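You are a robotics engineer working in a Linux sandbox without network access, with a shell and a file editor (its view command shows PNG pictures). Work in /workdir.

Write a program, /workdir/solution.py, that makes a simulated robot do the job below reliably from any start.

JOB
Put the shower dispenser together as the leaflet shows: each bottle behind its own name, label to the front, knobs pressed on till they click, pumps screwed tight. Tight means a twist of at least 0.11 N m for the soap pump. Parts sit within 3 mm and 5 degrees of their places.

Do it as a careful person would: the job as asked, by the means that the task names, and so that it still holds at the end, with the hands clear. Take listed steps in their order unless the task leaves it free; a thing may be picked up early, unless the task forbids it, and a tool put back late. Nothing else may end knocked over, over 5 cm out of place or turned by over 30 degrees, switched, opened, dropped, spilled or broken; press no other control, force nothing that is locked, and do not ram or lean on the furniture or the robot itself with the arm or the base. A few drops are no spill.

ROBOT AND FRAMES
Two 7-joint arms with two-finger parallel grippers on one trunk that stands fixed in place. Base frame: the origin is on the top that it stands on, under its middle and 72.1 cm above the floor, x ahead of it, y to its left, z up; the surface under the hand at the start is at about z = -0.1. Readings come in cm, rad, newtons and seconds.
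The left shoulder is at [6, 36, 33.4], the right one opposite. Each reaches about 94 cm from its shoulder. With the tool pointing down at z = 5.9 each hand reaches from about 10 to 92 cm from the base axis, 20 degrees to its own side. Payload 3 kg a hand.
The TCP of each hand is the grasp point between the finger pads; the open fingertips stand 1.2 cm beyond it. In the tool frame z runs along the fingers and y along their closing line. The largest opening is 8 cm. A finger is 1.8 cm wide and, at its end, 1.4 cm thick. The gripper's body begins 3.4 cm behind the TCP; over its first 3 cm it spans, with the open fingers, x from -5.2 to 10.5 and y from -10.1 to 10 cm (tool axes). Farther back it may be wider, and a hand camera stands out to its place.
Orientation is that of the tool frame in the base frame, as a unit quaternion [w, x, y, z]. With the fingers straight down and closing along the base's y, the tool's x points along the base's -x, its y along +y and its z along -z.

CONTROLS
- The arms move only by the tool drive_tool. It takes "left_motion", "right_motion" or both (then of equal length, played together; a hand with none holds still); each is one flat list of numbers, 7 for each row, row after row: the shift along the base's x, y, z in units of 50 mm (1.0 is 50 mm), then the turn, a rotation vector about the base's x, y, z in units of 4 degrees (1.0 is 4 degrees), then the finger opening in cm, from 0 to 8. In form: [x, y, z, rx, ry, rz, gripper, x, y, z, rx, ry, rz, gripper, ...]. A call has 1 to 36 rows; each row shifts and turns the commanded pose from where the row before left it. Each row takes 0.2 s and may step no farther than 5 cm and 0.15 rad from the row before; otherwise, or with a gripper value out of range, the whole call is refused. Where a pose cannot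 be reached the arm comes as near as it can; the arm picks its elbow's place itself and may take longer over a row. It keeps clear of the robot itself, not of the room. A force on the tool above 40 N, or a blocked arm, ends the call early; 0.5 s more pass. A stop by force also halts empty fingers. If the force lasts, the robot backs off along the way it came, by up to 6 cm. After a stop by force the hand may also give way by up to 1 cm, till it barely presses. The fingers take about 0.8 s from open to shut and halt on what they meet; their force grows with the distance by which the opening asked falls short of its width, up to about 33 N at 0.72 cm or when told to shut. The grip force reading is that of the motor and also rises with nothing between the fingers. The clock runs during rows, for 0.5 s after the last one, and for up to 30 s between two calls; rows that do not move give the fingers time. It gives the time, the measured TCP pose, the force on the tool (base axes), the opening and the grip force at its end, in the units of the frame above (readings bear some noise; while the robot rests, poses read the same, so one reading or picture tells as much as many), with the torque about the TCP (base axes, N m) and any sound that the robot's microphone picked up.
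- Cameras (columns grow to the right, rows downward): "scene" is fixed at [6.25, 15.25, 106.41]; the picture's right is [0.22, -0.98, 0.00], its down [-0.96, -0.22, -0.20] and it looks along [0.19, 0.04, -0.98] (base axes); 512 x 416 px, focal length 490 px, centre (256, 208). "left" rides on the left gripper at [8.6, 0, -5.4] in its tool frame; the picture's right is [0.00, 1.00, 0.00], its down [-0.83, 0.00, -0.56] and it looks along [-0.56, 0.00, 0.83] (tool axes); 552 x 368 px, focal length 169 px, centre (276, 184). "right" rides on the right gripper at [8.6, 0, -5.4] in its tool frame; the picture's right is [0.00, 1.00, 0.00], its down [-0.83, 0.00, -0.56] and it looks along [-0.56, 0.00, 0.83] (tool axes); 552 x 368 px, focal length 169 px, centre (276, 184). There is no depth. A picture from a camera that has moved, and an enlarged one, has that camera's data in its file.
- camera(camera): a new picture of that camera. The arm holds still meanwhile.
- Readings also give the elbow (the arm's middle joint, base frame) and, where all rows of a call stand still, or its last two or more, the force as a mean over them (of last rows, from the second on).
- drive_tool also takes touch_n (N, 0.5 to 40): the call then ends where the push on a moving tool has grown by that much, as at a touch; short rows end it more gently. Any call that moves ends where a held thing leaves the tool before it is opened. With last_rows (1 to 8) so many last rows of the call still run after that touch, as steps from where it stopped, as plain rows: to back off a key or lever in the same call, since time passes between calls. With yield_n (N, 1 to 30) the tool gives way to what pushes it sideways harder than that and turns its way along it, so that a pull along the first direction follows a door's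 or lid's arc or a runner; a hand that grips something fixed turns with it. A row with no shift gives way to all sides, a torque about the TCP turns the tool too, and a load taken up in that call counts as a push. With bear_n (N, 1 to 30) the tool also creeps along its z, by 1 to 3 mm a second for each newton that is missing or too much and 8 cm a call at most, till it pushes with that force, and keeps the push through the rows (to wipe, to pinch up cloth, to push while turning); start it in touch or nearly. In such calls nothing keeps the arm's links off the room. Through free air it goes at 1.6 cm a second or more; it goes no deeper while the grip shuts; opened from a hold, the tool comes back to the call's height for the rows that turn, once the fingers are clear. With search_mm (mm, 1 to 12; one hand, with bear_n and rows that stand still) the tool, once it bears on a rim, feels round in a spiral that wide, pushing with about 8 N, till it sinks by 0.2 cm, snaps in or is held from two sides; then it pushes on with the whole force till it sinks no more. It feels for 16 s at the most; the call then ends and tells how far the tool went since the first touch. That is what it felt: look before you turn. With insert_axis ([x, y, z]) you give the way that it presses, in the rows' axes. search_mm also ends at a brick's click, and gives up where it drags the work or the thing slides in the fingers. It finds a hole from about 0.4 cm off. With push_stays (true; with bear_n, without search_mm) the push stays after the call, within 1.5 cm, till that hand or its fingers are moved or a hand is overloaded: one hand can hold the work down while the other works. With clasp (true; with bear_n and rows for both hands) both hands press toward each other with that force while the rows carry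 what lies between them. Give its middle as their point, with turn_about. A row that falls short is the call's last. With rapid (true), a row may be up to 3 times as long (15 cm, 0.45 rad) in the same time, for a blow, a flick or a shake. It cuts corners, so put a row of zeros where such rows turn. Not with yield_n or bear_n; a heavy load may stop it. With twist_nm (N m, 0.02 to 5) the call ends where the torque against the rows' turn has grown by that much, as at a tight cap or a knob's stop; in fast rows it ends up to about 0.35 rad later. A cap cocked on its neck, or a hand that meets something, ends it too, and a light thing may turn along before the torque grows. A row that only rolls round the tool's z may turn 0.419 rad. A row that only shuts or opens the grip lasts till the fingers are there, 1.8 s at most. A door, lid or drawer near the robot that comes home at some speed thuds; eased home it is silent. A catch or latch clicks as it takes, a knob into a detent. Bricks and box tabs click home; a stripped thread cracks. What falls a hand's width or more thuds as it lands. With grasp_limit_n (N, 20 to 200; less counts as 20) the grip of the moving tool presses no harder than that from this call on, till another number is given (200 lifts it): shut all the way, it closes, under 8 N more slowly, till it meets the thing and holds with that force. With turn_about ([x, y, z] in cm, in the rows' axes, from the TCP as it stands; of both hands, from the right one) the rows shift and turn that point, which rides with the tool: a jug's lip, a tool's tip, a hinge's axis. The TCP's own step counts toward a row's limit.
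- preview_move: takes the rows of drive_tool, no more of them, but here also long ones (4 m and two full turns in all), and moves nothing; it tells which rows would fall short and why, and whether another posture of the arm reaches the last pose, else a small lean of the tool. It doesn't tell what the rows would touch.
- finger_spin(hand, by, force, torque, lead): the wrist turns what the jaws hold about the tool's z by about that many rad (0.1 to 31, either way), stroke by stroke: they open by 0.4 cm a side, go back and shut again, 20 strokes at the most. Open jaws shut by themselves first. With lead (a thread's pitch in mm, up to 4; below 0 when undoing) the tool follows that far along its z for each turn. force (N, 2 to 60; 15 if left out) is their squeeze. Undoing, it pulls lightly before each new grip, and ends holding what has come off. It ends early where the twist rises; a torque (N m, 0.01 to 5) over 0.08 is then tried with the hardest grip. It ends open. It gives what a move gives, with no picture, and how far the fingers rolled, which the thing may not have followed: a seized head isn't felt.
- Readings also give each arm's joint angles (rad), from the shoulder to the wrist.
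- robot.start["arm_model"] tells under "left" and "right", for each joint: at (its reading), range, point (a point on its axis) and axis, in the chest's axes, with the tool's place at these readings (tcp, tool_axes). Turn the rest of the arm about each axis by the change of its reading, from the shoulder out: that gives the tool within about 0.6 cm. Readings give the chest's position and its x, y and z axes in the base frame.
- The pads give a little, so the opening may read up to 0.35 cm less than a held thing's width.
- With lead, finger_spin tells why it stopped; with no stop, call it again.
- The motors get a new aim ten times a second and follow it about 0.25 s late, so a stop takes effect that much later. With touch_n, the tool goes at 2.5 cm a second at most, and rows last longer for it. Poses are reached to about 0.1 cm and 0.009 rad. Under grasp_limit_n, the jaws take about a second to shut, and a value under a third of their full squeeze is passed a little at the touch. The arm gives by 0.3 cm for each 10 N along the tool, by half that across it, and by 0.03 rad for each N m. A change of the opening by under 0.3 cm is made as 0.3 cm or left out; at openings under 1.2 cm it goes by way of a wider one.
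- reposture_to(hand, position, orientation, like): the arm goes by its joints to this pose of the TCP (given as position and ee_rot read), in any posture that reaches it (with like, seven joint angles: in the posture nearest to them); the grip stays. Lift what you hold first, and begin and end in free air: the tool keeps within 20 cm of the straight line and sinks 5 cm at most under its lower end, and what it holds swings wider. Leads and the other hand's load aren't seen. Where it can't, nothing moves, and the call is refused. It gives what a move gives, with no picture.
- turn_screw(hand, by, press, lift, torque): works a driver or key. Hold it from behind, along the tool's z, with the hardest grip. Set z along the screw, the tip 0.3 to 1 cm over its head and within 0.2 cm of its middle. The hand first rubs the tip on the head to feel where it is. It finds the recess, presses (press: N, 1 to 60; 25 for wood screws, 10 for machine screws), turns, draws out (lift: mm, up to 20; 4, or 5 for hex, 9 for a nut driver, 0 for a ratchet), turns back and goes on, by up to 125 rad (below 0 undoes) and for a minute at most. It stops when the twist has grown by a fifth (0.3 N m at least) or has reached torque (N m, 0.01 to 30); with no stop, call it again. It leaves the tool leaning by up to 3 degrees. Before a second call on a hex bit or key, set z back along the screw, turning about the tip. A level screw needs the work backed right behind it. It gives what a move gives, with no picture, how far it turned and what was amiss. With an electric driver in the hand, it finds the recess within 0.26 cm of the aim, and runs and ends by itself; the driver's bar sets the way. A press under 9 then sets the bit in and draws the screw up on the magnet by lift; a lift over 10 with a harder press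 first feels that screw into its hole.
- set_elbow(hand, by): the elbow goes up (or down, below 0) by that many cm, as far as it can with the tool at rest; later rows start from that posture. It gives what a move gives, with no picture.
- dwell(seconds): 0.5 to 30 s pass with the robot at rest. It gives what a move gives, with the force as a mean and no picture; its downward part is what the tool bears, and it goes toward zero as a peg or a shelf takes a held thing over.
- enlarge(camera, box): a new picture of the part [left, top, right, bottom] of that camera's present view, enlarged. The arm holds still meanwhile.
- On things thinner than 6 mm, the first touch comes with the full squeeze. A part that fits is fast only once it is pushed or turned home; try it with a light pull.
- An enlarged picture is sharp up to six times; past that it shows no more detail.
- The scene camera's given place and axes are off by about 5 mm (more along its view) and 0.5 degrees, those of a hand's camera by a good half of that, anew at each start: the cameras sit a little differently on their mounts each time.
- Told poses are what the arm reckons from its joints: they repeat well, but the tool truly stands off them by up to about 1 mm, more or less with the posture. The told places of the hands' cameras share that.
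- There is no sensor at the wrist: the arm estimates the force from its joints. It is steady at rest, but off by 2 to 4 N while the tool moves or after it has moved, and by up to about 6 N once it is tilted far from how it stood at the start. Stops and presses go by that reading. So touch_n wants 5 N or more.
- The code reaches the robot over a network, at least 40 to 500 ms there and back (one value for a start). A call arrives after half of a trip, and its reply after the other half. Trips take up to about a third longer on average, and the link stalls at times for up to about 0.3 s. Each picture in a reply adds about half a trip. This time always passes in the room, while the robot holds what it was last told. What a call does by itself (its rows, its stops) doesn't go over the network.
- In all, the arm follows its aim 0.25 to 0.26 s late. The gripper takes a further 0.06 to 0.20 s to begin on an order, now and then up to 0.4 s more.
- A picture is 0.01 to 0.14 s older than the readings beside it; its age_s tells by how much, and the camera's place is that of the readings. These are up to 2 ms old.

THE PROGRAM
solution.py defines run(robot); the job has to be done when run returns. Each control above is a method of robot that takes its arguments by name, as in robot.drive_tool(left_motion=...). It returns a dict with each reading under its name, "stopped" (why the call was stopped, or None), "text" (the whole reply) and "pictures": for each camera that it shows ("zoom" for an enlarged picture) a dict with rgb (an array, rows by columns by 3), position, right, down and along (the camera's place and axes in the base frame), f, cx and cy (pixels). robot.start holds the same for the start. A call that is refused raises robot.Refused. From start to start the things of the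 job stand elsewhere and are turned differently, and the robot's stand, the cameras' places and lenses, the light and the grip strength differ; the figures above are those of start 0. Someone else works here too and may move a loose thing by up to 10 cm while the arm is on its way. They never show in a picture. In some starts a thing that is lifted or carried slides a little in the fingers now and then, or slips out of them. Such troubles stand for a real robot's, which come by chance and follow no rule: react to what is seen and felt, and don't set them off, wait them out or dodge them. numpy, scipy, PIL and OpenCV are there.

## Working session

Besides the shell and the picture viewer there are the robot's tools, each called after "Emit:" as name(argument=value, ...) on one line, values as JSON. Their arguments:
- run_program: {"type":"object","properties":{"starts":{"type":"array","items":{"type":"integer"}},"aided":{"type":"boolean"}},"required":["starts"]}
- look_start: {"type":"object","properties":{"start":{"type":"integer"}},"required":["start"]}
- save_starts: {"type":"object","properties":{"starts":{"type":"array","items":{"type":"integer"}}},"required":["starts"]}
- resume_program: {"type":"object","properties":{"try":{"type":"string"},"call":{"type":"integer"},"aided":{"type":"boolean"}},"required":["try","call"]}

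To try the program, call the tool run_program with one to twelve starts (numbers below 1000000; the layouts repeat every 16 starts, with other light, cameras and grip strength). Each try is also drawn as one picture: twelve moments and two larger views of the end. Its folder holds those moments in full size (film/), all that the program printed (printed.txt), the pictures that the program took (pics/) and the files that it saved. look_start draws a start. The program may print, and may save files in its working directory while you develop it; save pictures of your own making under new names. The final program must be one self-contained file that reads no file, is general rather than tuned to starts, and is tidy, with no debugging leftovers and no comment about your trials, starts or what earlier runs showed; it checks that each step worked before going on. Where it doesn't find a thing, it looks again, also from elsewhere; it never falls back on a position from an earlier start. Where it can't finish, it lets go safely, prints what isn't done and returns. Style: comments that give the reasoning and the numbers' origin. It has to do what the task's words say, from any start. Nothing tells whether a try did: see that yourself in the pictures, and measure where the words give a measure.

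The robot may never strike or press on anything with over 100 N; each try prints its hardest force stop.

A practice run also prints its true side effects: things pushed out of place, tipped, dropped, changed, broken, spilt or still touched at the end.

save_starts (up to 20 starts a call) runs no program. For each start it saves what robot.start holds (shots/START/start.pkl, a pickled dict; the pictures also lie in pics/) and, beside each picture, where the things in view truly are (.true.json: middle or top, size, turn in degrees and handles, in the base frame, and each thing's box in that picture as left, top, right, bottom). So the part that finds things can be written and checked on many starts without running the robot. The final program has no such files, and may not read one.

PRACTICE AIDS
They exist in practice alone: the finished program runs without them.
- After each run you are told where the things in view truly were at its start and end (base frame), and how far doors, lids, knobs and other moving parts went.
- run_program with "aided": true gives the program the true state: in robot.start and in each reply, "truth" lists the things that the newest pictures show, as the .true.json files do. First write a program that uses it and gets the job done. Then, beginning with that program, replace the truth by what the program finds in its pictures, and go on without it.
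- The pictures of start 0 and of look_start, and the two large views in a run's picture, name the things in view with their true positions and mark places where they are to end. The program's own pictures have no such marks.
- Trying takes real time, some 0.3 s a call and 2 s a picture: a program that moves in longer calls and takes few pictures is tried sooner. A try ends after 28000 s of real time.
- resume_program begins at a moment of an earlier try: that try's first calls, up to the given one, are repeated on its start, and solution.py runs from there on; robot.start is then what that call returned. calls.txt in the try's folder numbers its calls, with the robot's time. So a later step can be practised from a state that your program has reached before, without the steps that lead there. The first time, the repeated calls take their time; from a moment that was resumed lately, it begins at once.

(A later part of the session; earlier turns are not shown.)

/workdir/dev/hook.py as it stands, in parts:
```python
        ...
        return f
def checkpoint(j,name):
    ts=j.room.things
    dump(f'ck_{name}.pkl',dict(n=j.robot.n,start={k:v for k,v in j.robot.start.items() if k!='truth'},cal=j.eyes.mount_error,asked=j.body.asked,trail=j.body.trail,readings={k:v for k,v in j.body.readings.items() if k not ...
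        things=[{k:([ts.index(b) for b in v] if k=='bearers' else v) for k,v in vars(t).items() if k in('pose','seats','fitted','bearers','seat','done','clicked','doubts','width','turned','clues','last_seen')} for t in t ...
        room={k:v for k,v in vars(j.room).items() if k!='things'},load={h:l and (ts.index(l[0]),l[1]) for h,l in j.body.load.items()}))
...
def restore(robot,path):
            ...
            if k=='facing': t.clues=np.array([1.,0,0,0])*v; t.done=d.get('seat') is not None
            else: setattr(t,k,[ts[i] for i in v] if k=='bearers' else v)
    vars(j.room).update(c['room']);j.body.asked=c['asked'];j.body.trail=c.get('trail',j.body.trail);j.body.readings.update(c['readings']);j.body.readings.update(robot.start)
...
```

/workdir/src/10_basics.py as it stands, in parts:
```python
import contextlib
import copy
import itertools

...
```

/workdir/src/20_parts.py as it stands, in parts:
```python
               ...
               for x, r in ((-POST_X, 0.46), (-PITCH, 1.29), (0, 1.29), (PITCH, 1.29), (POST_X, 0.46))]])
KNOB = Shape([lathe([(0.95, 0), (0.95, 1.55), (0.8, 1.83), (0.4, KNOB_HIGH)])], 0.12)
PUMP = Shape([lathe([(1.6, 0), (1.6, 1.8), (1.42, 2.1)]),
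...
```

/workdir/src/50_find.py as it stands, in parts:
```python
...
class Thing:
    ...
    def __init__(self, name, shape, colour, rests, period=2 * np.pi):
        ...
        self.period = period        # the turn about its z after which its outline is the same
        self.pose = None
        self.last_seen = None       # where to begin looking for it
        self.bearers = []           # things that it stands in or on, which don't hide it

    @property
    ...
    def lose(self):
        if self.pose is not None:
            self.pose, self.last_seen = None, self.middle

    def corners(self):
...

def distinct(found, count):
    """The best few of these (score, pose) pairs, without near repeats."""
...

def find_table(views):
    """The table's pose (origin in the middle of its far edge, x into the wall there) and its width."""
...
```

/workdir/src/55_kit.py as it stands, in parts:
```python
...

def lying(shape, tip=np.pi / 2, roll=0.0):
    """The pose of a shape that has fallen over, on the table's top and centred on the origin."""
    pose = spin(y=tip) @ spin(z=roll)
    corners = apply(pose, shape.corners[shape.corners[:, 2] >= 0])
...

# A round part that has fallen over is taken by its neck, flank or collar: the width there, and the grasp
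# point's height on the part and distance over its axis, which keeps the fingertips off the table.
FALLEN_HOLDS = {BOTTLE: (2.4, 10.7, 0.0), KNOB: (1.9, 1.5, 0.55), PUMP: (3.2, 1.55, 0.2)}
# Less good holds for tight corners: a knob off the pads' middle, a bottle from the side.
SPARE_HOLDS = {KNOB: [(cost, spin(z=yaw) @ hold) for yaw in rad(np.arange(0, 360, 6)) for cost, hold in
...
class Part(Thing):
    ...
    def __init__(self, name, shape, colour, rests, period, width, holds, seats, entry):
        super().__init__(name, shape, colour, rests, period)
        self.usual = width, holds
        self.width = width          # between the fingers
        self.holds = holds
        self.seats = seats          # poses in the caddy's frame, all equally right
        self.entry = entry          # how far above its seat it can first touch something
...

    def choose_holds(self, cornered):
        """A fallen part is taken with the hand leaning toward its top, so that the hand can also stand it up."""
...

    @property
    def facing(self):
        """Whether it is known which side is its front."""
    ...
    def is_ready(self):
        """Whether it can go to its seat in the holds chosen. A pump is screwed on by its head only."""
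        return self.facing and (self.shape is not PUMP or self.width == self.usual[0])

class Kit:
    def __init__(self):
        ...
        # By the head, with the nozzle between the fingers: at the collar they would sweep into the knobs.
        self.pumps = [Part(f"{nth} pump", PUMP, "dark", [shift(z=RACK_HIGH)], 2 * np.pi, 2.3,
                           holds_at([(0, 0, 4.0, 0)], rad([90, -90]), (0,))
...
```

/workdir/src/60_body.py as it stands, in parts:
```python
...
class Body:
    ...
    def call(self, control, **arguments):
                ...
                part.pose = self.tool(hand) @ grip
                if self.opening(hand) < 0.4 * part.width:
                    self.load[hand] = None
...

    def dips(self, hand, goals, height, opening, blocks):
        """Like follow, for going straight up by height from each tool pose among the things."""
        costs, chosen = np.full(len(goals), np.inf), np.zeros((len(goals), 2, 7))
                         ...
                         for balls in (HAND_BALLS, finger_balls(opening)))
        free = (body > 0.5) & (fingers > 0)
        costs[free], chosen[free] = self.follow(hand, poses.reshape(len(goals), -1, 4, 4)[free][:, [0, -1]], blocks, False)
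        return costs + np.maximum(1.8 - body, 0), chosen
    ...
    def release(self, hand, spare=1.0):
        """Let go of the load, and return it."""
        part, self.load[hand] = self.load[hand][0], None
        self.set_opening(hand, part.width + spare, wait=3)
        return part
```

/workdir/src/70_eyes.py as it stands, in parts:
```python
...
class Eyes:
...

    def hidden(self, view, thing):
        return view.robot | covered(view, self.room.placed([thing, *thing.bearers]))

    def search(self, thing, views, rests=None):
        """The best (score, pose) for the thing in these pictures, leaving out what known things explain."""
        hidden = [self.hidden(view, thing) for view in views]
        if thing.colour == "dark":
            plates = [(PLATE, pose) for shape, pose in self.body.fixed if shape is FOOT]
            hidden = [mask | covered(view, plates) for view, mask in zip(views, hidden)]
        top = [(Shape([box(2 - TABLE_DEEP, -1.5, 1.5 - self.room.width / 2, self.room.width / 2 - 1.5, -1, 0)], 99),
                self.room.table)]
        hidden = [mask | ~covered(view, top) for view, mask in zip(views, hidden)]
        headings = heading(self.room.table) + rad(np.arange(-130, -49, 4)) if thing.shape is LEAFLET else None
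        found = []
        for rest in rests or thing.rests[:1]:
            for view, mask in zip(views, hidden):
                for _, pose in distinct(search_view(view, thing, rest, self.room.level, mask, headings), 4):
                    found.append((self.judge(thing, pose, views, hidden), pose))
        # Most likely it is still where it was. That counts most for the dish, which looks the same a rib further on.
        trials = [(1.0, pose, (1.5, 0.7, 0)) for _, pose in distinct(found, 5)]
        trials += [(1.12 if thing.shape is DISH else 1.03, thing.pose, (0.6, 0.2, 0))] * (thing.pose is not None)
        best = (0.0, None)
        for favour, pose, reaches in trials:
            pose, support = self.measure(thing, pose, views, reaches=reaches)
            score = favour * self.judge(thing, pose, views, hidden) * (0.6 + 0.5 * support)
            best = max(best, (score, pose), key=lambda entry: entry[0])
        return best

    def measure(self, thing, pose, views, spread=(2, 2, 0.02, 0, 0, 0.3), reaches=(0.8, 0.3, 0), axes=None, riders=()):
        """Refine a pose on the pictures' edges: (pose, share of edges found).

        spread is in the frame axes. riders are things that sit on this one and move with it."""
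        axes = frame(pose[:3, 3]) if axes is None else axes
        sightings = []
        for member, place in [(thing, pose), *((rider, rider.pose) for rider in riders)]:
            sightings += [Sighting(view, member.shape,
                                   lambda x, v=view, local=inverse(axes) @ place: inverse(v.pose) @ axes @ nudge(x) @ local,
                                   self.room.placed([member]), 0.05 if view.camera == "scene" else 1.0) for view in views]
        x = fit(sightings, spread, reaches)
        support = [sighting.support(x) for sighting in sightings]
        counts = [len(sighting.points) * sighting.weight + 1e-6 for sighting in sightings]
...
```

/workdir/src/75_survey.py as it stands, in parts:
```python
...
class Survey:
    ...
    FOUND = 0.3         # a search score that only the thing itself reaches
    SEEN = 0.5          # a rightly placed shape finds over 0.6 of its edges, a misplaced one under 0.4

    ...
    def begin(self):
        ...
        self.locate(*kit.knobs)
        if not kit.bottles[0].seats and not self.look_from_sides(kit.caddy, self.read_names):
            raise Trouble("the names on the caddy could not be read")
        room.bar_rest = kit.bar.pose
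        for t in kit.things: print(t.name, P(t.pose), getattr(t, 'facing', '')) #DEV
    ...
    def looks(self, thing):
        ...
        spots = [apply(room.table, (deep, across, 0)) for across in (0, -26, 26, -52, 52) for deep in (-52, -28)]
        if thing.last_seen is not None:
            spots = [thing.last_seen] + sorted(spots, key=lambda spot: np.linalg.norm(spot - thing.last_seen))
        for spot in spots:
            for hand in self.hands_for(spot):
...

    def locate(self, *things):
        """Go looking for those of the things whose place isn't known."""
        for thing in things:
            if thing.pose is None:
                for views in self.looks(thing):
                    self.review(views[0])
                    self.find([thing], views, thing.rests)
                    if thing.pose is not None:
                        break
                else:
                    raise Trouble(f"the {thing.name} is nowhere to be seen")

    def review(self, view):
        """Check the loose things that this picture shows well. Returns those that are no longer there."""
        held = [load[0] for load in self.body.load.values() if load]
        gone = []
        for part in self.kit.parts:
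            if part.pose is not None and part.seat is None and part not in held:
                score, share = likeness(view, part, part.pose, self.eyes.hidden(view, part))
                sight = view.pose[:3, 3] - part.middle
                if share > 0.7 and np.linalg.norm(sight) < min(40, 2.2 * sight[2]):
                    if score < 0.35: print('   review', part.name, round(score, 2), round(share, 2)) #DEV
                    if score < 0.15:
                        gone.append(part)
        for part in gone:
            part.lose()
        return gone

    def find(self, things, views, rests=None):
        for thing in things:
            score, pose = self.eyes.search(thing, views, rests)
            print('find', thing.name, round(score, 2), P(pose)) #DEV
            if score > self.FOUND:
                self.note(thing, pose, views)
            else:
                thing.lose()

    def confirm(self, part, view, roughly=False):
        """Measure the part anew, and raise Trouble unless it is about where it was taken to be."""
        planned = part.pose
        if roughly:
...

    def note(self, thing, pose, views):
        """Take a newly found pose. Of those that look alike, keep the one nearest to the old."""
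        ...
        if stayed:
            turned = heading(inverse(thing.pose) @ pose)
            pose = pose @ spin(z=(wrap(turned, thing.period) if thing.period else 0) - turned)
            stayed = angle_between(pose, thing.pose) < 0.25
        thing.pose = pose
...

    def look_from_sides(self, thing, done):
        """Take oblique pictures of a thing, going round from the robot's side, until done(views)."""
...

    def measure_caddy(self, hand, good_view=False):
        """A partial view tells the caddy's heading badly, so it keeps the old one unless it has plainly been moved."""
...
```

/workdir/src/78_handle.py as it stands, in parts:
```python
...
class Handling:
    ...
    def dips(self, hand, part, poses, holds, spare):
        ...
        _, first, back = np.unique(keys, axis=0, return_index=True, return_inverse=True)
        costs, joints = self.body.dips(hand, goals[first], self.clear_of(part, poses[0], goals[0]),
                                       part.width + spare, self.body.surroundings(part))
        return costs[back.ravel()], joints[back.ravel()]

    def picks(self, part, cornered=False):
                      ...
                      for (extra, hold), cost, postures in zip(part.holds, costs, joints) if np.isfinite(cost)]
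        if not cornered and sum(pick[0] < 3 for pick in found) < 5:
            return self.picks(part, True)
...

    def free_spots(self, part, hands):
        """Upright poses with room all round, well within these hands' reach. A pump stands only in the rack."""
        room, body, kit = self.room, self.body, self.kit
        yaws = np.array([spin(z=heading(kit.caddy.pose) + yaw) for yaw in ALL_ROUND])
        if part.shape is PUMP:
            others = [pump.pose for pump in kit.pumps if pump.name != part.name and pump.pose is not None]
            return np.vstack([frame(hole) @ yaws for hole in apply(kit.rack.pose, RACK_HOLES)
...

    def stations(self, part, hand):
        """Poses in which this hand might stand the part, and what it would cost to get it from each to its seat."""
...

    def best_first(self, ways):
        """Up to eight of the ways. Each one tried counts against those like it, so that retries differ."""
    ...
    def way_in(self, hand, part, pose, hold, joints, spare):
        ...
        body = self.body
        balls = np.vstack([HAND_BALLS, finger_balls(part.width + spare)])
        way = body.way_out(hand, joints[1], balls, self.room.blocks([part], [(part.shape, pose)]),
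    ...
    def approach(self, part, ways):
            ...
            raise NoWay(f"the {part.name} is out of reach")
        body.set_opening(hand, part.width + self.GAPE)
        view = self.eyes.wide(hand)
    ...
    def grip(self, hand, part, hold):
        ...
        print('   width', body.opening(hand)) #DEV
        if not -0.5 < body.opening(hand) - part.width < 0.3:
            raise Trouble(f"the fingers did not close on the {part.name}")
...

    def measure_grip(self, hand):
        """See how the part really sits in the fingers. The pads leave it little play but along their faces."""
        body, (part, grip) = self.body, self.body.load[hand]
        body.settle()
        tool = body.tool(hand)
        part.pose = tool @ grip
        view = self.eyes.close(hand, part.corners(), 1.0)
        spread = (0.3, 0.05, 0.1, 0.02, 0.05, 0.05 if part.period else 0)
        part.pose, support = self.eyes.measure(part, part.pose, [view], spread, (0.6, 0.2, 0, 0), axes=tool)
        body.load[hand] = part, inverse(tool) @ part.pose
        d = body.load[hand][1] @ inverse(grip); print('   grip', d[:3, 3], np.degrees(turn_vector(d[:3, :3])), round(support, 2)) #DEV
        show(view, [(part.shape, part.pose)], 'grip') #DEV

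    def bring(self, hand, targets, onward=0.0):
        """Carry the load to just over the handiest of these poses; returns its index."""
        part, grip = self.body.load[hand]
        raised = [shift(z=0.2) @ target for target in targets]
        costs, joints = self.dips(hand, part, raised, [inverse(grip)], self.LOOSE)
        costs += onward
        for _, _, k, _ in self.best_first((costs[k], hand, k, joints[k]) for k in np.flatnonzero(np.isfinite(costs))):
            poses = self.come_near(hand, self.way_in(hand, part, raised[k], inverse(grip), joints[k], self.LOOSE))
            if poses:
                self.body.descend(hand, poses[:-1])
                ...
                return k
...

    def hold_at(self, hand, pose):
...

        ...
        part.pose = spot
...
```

```bash
cd /workdir/dev; python - <<'EOF'
from ed import *
# ---- parts
sub('20','''KNOB = Shape([lathe([(0.95, 0), (0.95, 1.55), (0.8, 1.83), (0.4, KNOB_HIGH)])], 0.12)''',
'''KNOB = Shape([lathe([(0.95, 0), (0.95, 1.55), (0.8, 1.83), (0.4, KNOB_HIGH)]),
              lathe([(0.42, -0.001), (0.42, 0.05)])], 0.12)''')
# ---- find
sub('50','''        self.pose = None
        self.last_seen = None       # where to begin looking for it
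''','''        self.pose = None
        self.askew = False          # whether it lies otherwise than in its usual way
        self.last_pose = None       # where to begin looking for it
''')
sub('50','''            self.pose, self.last_seen = None, self.middle
''','''            self.pose, self.last_pose = None, self.pose

    def aligned(self, pose, like):
        """Of the poses that look the same as this one, that nearest to another."""
        turned = heading(inverse(like) @ pose)
        return pose @ spin(z=(wrap(turned, self.period) if self.period else 0) - turned)
''')
cut('50','def distinct(','def find_table','''def search_space(views, hidden, thing, spot, level, blocks):
    """(score, pose) of poses near a spot, at any height and lean, in which all views show the thing's colour."""
    random, cell, shape = np.random.default_rng(0), 0.3, thing.shape
    side = np.arange(-shape.radius - 7, shape.radius + 7, cell)
    grid = np.stack(np.meshgrid(spot[0] + side, spot[1] + side, level + np.arange(0, 17, cell), indexing="ij"), -1)
    field = np.ones(grid.shape[:3], np.float32)
    for view, mask in zip(views, hidden):
        pixels = view.project(grid)
        colour = sample(np.where(mask, np.float32(0.4), view.colours[thing.colour]), pixels)
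        field *= np.where(view.contains(pixels, 0), np.maximum(colour, 0.01), 0.4) ** (1 / len(views))
    likely = field > 0.2
    field[likely] *= blocks.gap(grid[likely][:, None], 0.0, 1.0) > -0.2
    solids = [solid for solid in shape.solids[:4] if np.ptp(solid[:, 2]) > 0.1]
    inner = np.vstack([random.dirichlet(np.full(len(solid), 1 / len(solid)), 64 // len(solids)) @ solid for solid in solids])
    centre = inner.mean(0)
    inner -= centre
    # Random poses that each cover a likely cell climb the field, the poorer ones dropping out as it sharpens.
    odds = field.ravel().astype(float) ** 10 + 1e-30
    turns = Rotation.random(20000, random_state=random).as_matrix()
    places = grid.reshape(-1, 3)[random.choice(len(odds), len(turns), p=odds / odds.sum())]
    places -= np.einsum("nij,nj->ni", turns, inner[random.integers(len(inner), size=len(turns))])
    for tries, step, keep in ((1, 1, 400), (30, 0.8, 250), (30, 0.6, 150), (40, 0.4, 100), (60, 0.3, 80), (60, 0.15, 80)):
        wild = random.normal(0, step, (len(places), tries, 6)) * np.linspace(0, 1, tries)[:, None]
        twists = Rotation.from_rotvec(wild[..., 3:].reshape(-1, 3) / inner.std() / 2).as_matrix()
        places, turns = places[:, None] + wild[..., :3], twists.reshape(-1, tries, 3, 3) @ turns[:, None]
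        cells = (inner @ turns.swapaxes(2, 3) + places[:, :, None] - grid[0, 0, 0]) / cell
        scores = ndimage.map_coordinates(ndimage.gaussian_filter(field, 0.5 * step / cell), cells.T, order=1).mean(0).T
        kept = np.argsort(-scores.max(1))[:keep]
        places, turns, scores = (table[kept, scores[kept].argmax(1)] for table in (places, turns, scores))
    return [(score, frame(place - axes @ centre, axes)) for score, place, axes in zip(scores, places, turns)]


def distinct(thing, found, count):
    """The best few of these (score, pose) pairs, without near repeats."""
    kept = []
    for score, pose in sorted(found, key=lambda entry: -entry[0]):
        if len(kept) < count and all(apart(pose, other) > 0.8 or angle_between(thing.aligned(pose, other), other) > 0.3
                                     for _, other in kept):
            kept.append((score, pose))
    return kept


''')
# ---- eyes
cut('70','    def hidden(self','    def measure(','''    def hidden(self, view, thing):
        return view.robot | covered(view, self.room.placed([thing, *thing.bearers]))

    def misleading(self, view, thing):
        """The pixels that show walls or floor, or the dark plates under the arms."""
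        half = self.room.width / 2 - 1.5
        top = Shape([box(2 - TABLE_DEEP, -1.5, -half, half, -1, 0)], 99)
        plates = [(PLATE, pose) for shape, pose in self.body.fixed if shape is FOOT and thing.colour == "dark"]
        return covered(view, plates) | ~covered(view, [(top, self.room.table)])

    def search(self, thing, views, rests=None):
        """The best (score, pose) for the thing in these pictures, leaving out what known things explain."""
        hidden = [self.hidden(view, thing) | self.misleading(view, thing) for view in views]
        headings = heading(self.room.table) + rad(np.arange(-130, -49, 4)) if thing.shape is LEAFLET else None
        found = []
        for rest in rests or thing.rests[:1]:
            for view, mask in zip(views, hidden):
                for _, pose in distinct(thing, search_view(view, thing, rest, self.room.level, mask, headings), 4):
                    found.append((self.judge(thing, pose, views, hidden), pose))
        # Most likely it is still where it was. That counts most for the dish, which looks the same a rib further on.
        trials = [(1.0, pose, (1.5, 0.7, 0)) for _, pose in distinct(thing, found, 5)]
        trials += [(1.12 if thing.shape is DISH else 1.03, thing.pose, (0.6, 0.2, 0))] * (thing.pose is not None)
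        best = (0.0, None)
        for favour, pose, reaches in trials:
            pose, support = self.measure(thing, pose, views, reaches=reaches)
            score = favour * self.judge(thing, pose, views, hidden) * (0.6 + 0.5 * support)
            best = max(best, (score, pose), key=lambda entry: entry[0])
        return best

    def search_freely(self, thing, views, guess):
        """(score, pose) of a thing near the guess that may lie any way, also on or against others."""
        alike = [(other.shape, other.pose) for other in self.room.things if other is not thing and other.pose is not None
                 and (other.colour in (thing.colour, "print") or (other.shape is BOTTLE and thing.colour == "pale"))]
        hidden = [view.robot | self.misleading(view, thing) | covered(view, alike)
                  | (covered(view, self.room.placed([thing])) & (view.colours[thing.colour] < 0.4)) for view in views]
        found = search_space(views, hidden, thing, apply(guess, thing.shape.middle), self.room.level, self.room.blocks([thing]))
        trials = [guess] + [pose for _, pose in distinct(thing, found, 8)]
        # Colour alone hardly tells top from bottom.
        over = frame(thing.shape.middle) @ spin(x=np.pi) @ frame(-thing.shape.middle)
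        trials += [pose @ over for pose in trials[:3]]
        best = (0.0, None)
        for pose in trials:
            if thing.shape is not BAR or tilt(pose) < np.pi / 2:
                pose, support = self.measure_freely(thing, pose, views)
                score = support * np.sqrt(max(self.judge(thing, pose, views, hidden), 0))
                print('      trial', P(pose), round(support, 2), round(score, 2)) #DEV
                best = max(best, (score, pose), key=lambda entry: entry[0])
        return best

    def measure_freely(self, thing, pose, views):
        spread = (1, 1, 1, 0.3, 0.3, 0.3 if thing.period else 0)
        reaches = np.array([1.2, 0.6, 0.3, 0.1, 0]) * min(1, thing.shape.radius / 4)
        return self.measure(thing, pose, views, spread, reaches, pose @ frame(thing.shape.middle), slack=0.03)

''')
cut('70','    def measure(self',None,'''    def measure(self, thing, pose, views, spread=(2, 2, 0.02, 0, 0, 0.3), reaches=(0.8, 0.3, 0), axes=None, riders=(),
                slack=0.0):
        """Refine a pose on the pictures' edges: (pose, share of edges found).

        spread is in the frame axes. riders are things that sit on this one and move with it.
        slack is how far each picture's camera may be off to the side."""
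        axes = frame(pose[:3, 3]) if axes is None else axes

        def locate(k, place):
            return lambda x: shift(*x[6 + 2 * k:8 + 2 * k]) @ inverse(views[k].pose) @ axes @ nudge(x[:6]) @ inverse(axes) @ place

        sightings = [Sighting(view, member.shape, locate(k, place), self.room.placed([member]),
                              0.05 if view.camera == "scene" else 1.0)
                     for member, place in [(thing, pose), *((rider, rider.pose) for rider in riders)]
                     for k, view in enumerate(views)]
        x = fit(sightings, [*spread, *[slack] * 2 * len(views)], reaches)
        support = [sighting.support(x) for sighting in sightings]
        counts = [len(sighting.points) * sighting.weight + 1e-6 for sighting in sightings]
        return axes @ nudge(x[:6]) @ inverse(axes) @ pose, float(np.average(support, weights=counts))


''')
# ---- kit
cut('55','# A round part that has fallen over','# Less good holds','''# Where to take a part that has fallen over: (distance above its axis, height on the part, cost).
# The distance keeps the fingertips off the table, and the palm off a bottle's body.
FALLEN_GRASPS = {BOTTLE: [(1.4, 6.5, 0), (1.4, 4.0, 0.3), (0, 10.7, 1.0)],
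                 KNOB: [(0.55, 1.4, 0), (0.55, 0.5, 0.5)], PUMP: [(0.2, 1.2, 0)]}
# (height, width): below that height a part is wider than where it is usually held.
LOWER_WIDTHS = {BOTTLE: (9.0, 5.2), PUMP: (2.6, 3.2)}
''')
sub('55','''        self.usual = width, holds
        self.width = width          # between the fingers
        self.holds = holds
''','''        self.width = width          # between the fingers, in its usual holds
        self.holds = holds
        self.fallen = False         # whether it has to be stood up before it can go in
''')
cut('55','    def choose_holds(','    @property\n    def facing','''    def width_at(self, hold):
        height, width = LOWER_WIDTHS.get(self.shape, (-np.inf, None))
        return width if hold[2, 3] < height else self.width

    def present_holds(self, cornered):
        """A fallen part is best taken with the hand leaning toward its top, so that the hand can also stand it up."""
        if not self.fallen:
            return self.holds + SPARE_HOLDS.get(self.shape, []) * cornered
        sides = ALL_ROUND[::3] if self.shape is BOTTLE else ALL_ROUND if tilt(self.pose) > 2.7 else \\
            np.arctan2(self.pose[2, 1], self.pose[2, 0]) + np.array([0, 0.2, -0.2] if cornered else [0])
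        holds = [(cost + abs(lean - 0.8), spin(z=side) @ shift(x, 0, z) @ pointing_down(yaw, lean * np.cos(yaw)))
                 for side in sides for x, z, cost in FALLEN_GRASPS[self.shape]
                 for yaw in HALF_TURNS for lean in np.arange(0.05, 2.7, 0.15)]
        gaps = Blocks([(self.shape, np.eye(4))]).gap(*carried(np.array([hold for _, hold in holds]), HAND_BALLS))
        return [(cost, hold) for (cost, hold), gap in zip(holds, gaps) if gap > 0.4 and tilt(self.pose @ hold) > 1.9]

''')
cut('55','''        """Whether it can go to its seat in the holds chosen.''','class Kit','''        return self.facing and not self.fallen


''')
sub('55','''Part(f"{nth} pump", PUMP, "dark", [shift(z=RACK_HIGH)], 2 * np.pi, 2.3,''','''Part(f"{nth} pump", PUMP, "dark", [shift(z=RACK_HIGH), *(lying(PUMP, roll) for roll in HALF_TURNS)],
                           2 * np.pi, 2.3,''')
sub('55','''def lying(shape, tip=np.pi / 2, roll=0.0):''','''def lying(shape, roll=0.0):''')
sub('55','spin(y=tip)','spin(y=np.pi / 2)')
# ---- body
sub('60','0.4 * part.width:','0.5 * part.width_at(inverse(grip)):')
sub('60','''        part, self.load[hand] = self.load[hand][0], None
        self.set_opening(hand, part.width + spare, wait=3)''','''        (part, grip), self.load[hand] = self.load[hand], None
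        self.set_opening(hand, part.width_at(inverse(grip)) + spare, wait=3)''')
sub('60','def dips(self, hand, goals, height, opening, blocks):','def dips(self, hand, goals, heights, openings, blocks):')
cut('60','''        """Like follow, for going straight up by height''','''        free = (body > 0.5)''','''        """Like follow, for going straight up from each tool pose among the things."""
        costs, chosen = np.full(len(goals), np.inf), np.zeros((len(goals), 2, 7))
        poses = np.repeat(goals[:, None], 2 + int(max(heights) / 2), 1)
        poses[..., 2, 3] += np.linspace(0, heights, poses.shape[1]).T

        def gaps(lines, balls):
            return self.tool_gap(lines.reshape(-1, 4, 4), balls, blocks).reshape(len(lines), -1).min(1)

        body, fingers = gaps(poses, HAND_BALLS), np.zeros(len(goals))
        for opening in set(openings):
            fingers[openings == opening] = gaps(poses[openings == opening], finger_balls(opening))
''')
sub('60','poses.reshape(len(goals), -1, 4, 4)[free][:, [0, -1]]','poses[free][:, [0, -1]]')
# ---- handling
cut('78','''        costs, joints = self.body.dips(hand, goals[first]''','''        return costs[back''','''        heights = [self.clear_of(part, poses[k % len(poses)], goals[k]) for k in first]
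        openings = np.array([part.width_at(holds[k % len(holds)]) + spare for k in first])
        costs, joints = self.body.dips(hand, goals[first], heights, openings, self.body.surroundings(part))
''')
cut('78','''        found = []
        part.choose_holds''','''        if not cornered and''','''        found, holds = [], part.present_holds(cornered)
        for hand in HANDS * bool(holds):
            costs, joints = self.dips(hand, part, [part.pose], [hold for _, hold in holds], self.GAPE)
            found += [(cost + extra, hand, hold, postures)
                      for (extra, hold), cost, postures in zip(holds, costs, joints) if np.isfinite(cost)]
''')
sub('78','''    def free_spots(self, part, hands):
        """Upright poses with room all round, well within these hands' reach. A pump stands only in the rack."""''','''    def free_spots(self, part, hands, rest=np.eye(4)):
        """Poses with room all round, well within these hands' reach. A pump stands only in the rack."""''')
sub('78','''+ yaw) for yaw in ALL_ROUND])
        if part.shape is PUMP:
            others = [pump.pose for pump in kit.pumps if pump.name != part.name and pump.pose is not None]''','''+ yaw) for yaw in ALL_ROUND]) @ rest
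        if part.shape is PUMP and tilt(rest) < 0.5:
            others = [pump.pose for pump in kit.pumps if pump is not part and pump.pose is not None]''')
cut('78','    def stations(','    def best_first','''    def stations(self, part, hand, hold):
        """Poses in which this hand might leave the part, and what it would cost to get it from each to its seat."""
        extras, holds = (np.array(column) for column in zip(*part.holds))
        seats = [self.kit.caddy.pose @ seat for seat in self.kit.free_seats(part)]
        poses, costs = [], []
        for taker in HANDS:
            spots = self.free_spots(part, {hand, taker})
            if len(spots):
                onward = extras + self.costs(taker, part, holds, seats, self.LOOSE).min(1)
                best = np.argsort(onward)[:3]
                poses += list(spots)
                # A spot with no known way on is still better than none.
                costs += list((onward[best, None] + self.costs(taker, part, holds[best], spots, self.GAPE)).min(0, initial=20))
        if part.fallen:
            # If this hold cannot stand it up, it is laid in the open, where a better one can be had.
            roll = np.arctan2(hold[1, 2], -hold[0, 2])
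            spots = self.free_spots(part, {hand}, lying(part.shape, roll - wrap(roll, np.pi / 2) * (part.shape is BOTTLE)))
            poses += list(spots)
            costs += [8 + min(costs, default=0)] * len(spots)
        return poses, np.array(costs)

''')
sub('78','finger_balls(part.width + spare)','finger_balls(part.width_at(hold) + spare)')
sub('78','body.set_opening(hand, part.width + self.GAPE)','body.set_opening(hand, part.width_at(hold) + self.GAPE)')
sub('78','body.opening(hand) - part.width < 0.3','body.opening(hand) - part.width_at(hold) < 0.3')
cut('78','    def measure_grip(','    def bring(','''    def measure_grip(self, hand):
        """See how the part really sits in the fingers. The pads leave it little play but along their faces."""
        body, eyes, (part, grip) = self.body, self.eyes, self.body.load[hand]
        body.settle()
        tool = body.tool(hand)
        part.pose = tool @ grip
        view = eyes.close(hand, part.corners(), 1.0)
        spread = (0.3, 0.05, 0.1, 0.02, 0.05, 0.05 if part.period else 0)
        pose, support = eyes.measure(part, part.pose, [view], spread, (0.6, 0.2, 0, 0), axes=tool)
        if support < 0.68:
            # Under the usual 0.7 to 0.85: it may have slid or swung between the pads.
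            wide = eyes.wide(hand)
            slid = [tool @ shift(x, 0, z) @ spin(y=angle) @ grip for x in np.arange(-1.2, 1.3, 0.6)
                    for z in np.arange(-0.5, 1.6, 0.5) for angle in np.sinh(np.linspace(-3, 3, 15)) / 8]
            found = [(likeness(wide, part, trial, wide.robot)[0], trial) for trial in slid]
            for _, trial in sorted(found, key=lambda entry: -entry[0])[:6]:
                trial = eyes.measure(part, trial, [wide], (0.5, 0.05, 0.5, 0.02, 0.2, spread[5]), (0.6, 0.2), axes=tool)[0]
                trial, better = eyes.measure(part, trial, [view], spread, (0.2, 0, 0), axes=tool)
                if better > support + 0.05:
                    pose, support = trial, better
        part.pose, body.load[hand] = pose, (part, inverse(tool) @ pose)
        d = body.load[hand][1] @ inverse(grip); print('   grip', d[:3, 3], np.degrees(turn_vector(d[:3, :3])), round(support, 2)) #DEV
        show(view, [(part.shape, part.pose)], 'grip') #DEV
        change = body.load[hand][1] @ inverse(grip)
        if apart(change, np.eye(4)) > 0.5 or angle_between(change, np.eye(4)) > 0.15:
            raise Trouble(f"the {part.name} has slid in the fingers, so its way is planned anew")

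''')
cut('78','    def set_down(',None,'''    def set_down(self, hand):
        """Leave the load on the table or in the rack, to take it anew from there."""
        (part, grip), rack = self.body.load[hand], self.kit.rack
        spots, onward = self.stations(part, hand, inverse(grip))
        spot = spots[self.bring(hand, spots, onward)]
        print('   station', P(spot)) #DEV
        in_rack = part.shape is PUMP and tilt(spot) < 0.5
        if in_rack:
            view = self.eyes.close(hand, rack.corners(), 1.0)
            seen = self.eyes.measure(rack, rack.pose, [view], (0.3, 0.3, 0, 0, 0, 0.01), (0.4, 0.15, 0))[0]
            print('   rack', P(inverse(rack.pose) @ seen)); show(view, [(RACK, seen)], 'rack') #DEV
            spot, rack.pose = seen @ inverse(rack.pose) @ spot, seen
        self.measure_grip(hand)
        self.hold_at(hand, shift(z=1.0 + TUBE * in_rack) @ spot)
        if self.lower(hand, spot, speed=2.0) > 0.4:
            raise Trouble(f"something is under the {part.name}")
        self.body.release(hand, self.GAPE)
        part.pose, part.askew, part.fallen = spot, False, False
        self.body.rise(hand)
        if tilt(spot) > 0.5:
            part.lose()


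''')
# ---- survey
cut('75','        if thing.last_seen is not None:','        for spot in spots:','''        if thing.last_pose is not None:
            last = apply(thing.last_pose, thing.shape.middle)
            spots = [last] + sorted(spots, key=lambda spot: np.linalg.norm(spot - last))
''')
cut('75','    def locate(','    def review(','''    def locate(self, *things):
        """Go looking for those of the things whose place isn't known. That may show that others have moved too."""
        for reviewing in (True, False):
            for thing in things:
                if thing.pose is None:
                    self.seek(thing, reviewing)

    def seek(self, thing, reviewing):
        examined = []
        for count, views in enumerate(self.looks(thing)):
            for moved in self.review(views[0]) if reviewing else ():
                self.find([moved], views, self.CLEAR)
            if thing in self.kit.parts:
                score, guess = self.eyes.search(thing, views, thing.rests)
                print('seek', thing.name, round(score, 2), P(guess)) #DEV
                # On top of something it isn't found as a thing on the table, so its last place is examined too.
                guesses = [guess] * (score > 0.8 * self.FOUND) + [thing.last_pose] * (count == 0)
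                for guess in guesses:
                    if thing.pose is None and guess is not None and all(apart(guess, other) > 3 for other in examined):
                        examined.append(guess)
                        self.examine(thing, guess)
            else:
                self.find([thing], views)
            if thing.pose is not None:
                return
        raise Trouble(f"the {thing.name} is nowhere to be seen")

    def examine(self, part, guess):
        """Find out from three sides how a part lies that was dropped, pushed or moved."""
        eyes, views = self.eyes, []
        around = np.vstack([apply(guess, part.shape.corners)] * 2)
        around[len(around) // 2:, 2] = self.room.level
        for view in self.side_views(around, 3.0):
            views.append(view)
            if len(views) == 3:
                break
        dump(f'ex_{eyes.robot.n}.pkl', (self.kit.parts.index(part), guess, [raw(v) for v in views])); checkpoint(eyes, f'x{eyes.robot.n}') #DEV
        score, pose = eyes.search_freely(part, views, guess) if len(views) > 1 else (0, None)
        print('examined', part.name, round(score, 2), P(pose)) #DEV
        for v in views: show(v, [(part.shape, guess if pose is None else pose)], 'exam') #DEV
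        if score > self.CLEAR:
            usual = shift(*pose[:2, 3], self.room.level) @ spin(z=heading(pose)) @ part.rests[0]
            part.askew = np.abs(apply(usual, part.shape.corners) - apply(pose, part.shape.corners)).max() > 0.35
            part.fallen = tilt(pose) > 0.35 and part.shape in FALLEN_GRASPS
            self.note(part, pose if part.askew else usual, views)

''')
sub('75','''                    if score < 0.15:''','''                    if score < 0.25:''')
sub('75','''    SEEN = 0.5 ''','''    CLEAR = 0.45        # ... and that it reaches only in its true pose
    SEEN = 0.5 ''')
cut('75','    def find(self','    def note(','''    def find(self, things, views, enough=FOUND):
        """Look for things that stand in their usual way."""
        for thing in things:
            score, pose = self.eyes.search(thing, views)
            print('find', thing.name, round(score, 2), P(pose)) #DEV
            if score > enough:
                self.note(thing, pose, views)
                thing.askew = thing.fallen = False
            else:
                thing.lose()

    def confirm(self, part, view, roughly=False):
        """Measure the part anew, and raise Trouble unless it is about where it was taken to be."""
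        planned = part.pose
        if roughly:
            score, share = likeness(view, part, planned, self.eyes.hidden(view, part))
            if share < 0.6 or score > 0.55 or part.askew:
                return
        if part.askew:
            spread = (0.3, 0.3, 0.02, 0.02, 0.02, 0.1)
            pose, support = self.eyes.measure(part, planned, [view], spread, (0.5, 0.2, 0), frame(part.middle))
            print('   confirm', P(pose), round(support, 2)) #DEV
            part.pose = pose if support > self.SEEN else None
        else:
            self.find([part], [view])
        show(view, [(part.shape, planned if part.pose is None else part.pose)], 'pick') #DEV
        if part.pose is None or apart(part.pose, planned) > 1.2 or angle_between(part.pose, planned) > 0.25 + 3 * roughly:
            part.last_pose = planned
            part.lose()
            raise Trouble(f"the {part.name} is not where it was")
        if roughly:
            part.pose = planned

''')
cut('75','''            turned = heading(inverse(thing.pose) @ pose)''','''            stayed = angle_between''','''            pose = thing.aligned(pose, thing.pose)
''')
cut('75','    def look_from_sides(','    def measure_caddy(','''    def side_views(self, points, spare=2.0):
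        """Oblique pictures of these points, going round from the robot's side."""
        middle = (points.min(0) + points.max(0)) / 2
        for side in (0, 90, -90, 180, 45, -45):
            yaws = heading(self.room.table) + rad(side + np.array([0, 25, -25]))
            for hand in self.hands_for(middle):
                if self.eyes.stand_over(hand, middle, (23, 30), yaws, (-0.2, 0.1), (0.45, 0.7)):
                    self.body.set_opening(hand, 8)
                    yield self.eyes.close(hand, points, spare)
                    break

    def find_label(self, bottle):
        views = self.side_views(bottle.corners())
        while not bottle.facing:
            view = next(views, None)
            if view is None:
                raise Trouble(f"the label of the {bottle.name} was not seen")
            self.confirm(bottle, view)

''')
cut('75','''        if not kit.bottles[0].seats and not self.look_from_sides''','''        room.bar_rest =''','''        more = itertools.accumulate([view] for view in self.side_views(kit.caddy.corners()))
        if not kit.bottles[0].seats and not any(self.read_names(views) for views in more):
            raise Trouble("the names on the caddy could not be read")
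''')
sub('10','import copy\n','')
sub('hook.py',"'last_seen')","'last_pose','askew','fallen')")
sub('hook.py',"def checkpoint(j,name):\n","def checkpoint(j,name):\n    if not hasattr(j,'eyes'): j.eyes=j\n")
sub('hook.py',"            else: setattr","            elif k=='last_seen': t.last_pose=None if v is None else frame(v-t.shape.middle)\n            elif k!='width': setattr")
EOF
cd ..; grep -n "\.width\b\|last_seen\|usual\b\|choose_holds\|look_from" src/*.py | cut -c1-170; grep -n "left the" runs/028_start7/trace.txt | cut -c1-30; grep -n " 362.1" runs/028_start7/calls.txt
```

```text
src/45_room.py:87:        self.table, self.width = None, None
src/45_room.py:92:        return (np.minimum(-local[..., 0], self.width / 2 - np.abs(local[..., 1])) - radii).min(-1)
src/45_room.py:96:        return inset < -x < TABLE_DEEP - inset and abs(y) < self.width / 2 - inset
src/50_find.py:43:        self.rests = rests          # the ways it can lie on the table, the usual one first
src/50_find.py:46:        self.askew = False          # whether it lies otherwise than in its usual way
src/55_kit.py:47:        self.width = width          # between the fingers, in its usual holds
src/55_kit.py:61:        return width if hold[2, 3] < height else self.width
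src/70_eyes.py:121:        half = self.room.width / 2 - 1.5
src/75_survey.py:24:        room.table, room.width = find_table(self.first)
src/75_survey.py:28:        room.table, room.width = find_table([view for view in self.first + views if view.camera != "scene"])
src/75_survey.py:118:            usual = shift(*pose[:2, 3], self.room.level) @ spin(z=heading(pose)) @ part.rests[0]
src/75_survey.py:119:            part.askew = np.abs(apply(usual, part.shape.corners) - apply(pose, part.shape.corners)).max() > 0.35
src/75_survey.py:121:            self.note(part, pose if part.askew else usual, views)
src/75_survey.py:140:        """Look for things that stand in their usual way."""
src/78_handle.py:186:            # Under the usual 0.7 to 0.85: it may have slid or swung between the pads.
194:171 362.1 drive_tool {'rig
162:162 362.1 s drive_tool
```

```bash
cd /workdir; ls; wc -l src/*; cat dev/build.sh; ls dev; ls runs | tail -30
```

```text
__pycache__
dev
pics
runs
shots
solution.py
src
start0
tmp
   153 src/10_basics.py
    70 src/20_parts.py
   160 src/30_edges.py
    95 src/40_arm.py
   107 src/45_room.py
   246 src/50_find.py
   133 src/55_kit.py
   450 src/60_body.py
   190 src/70_eyes.py
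   335 src/75_survey.py
   249 src/78_handle.py
   196 src/79_fit.py
   101 src/80_job.py
  2485 total
#!/bin/bash
# usage: dev/build.sh [dev run file]   (no argument: the final program, #DEV lines stripped)
cd /workdir
if [ -z "$1" ]; then cat src/*.py | grep -v '#DEV$' > solution.py; else cat src/*.py dev/hook.py "$@" > solution.py; fi
python -m py_compile solution.py && wc -l solution.py
ba.py
base.py
build.sh
col.py
dims.py
ed.py
fake.py
hook.py
kck.py
kin.py
lib.py
maps.py
meas.py
mont.py
par.sh
plan.py
r0.py
r1.py
r2.py
room.py
slips.sh
t1.py
t10.py
t11.py
t2.py
t3.py
t4.py
t5.py
t6.py
t8.py
t9.py
tab.py
024_start8
025_start2
025_start3
025_start8
026_start8
027_start0
027_start1
027_start10
027_start11
027_start12
027_start13
027_start14
027_start4
027_start5
027_start6
027_start7
027_start9
028_start1
028_start10
028_start11
028_start14
028_start15
028_start16
028_start19
028_start4
028_start5
028_start6
028_start7
028_start9
029_start4
```

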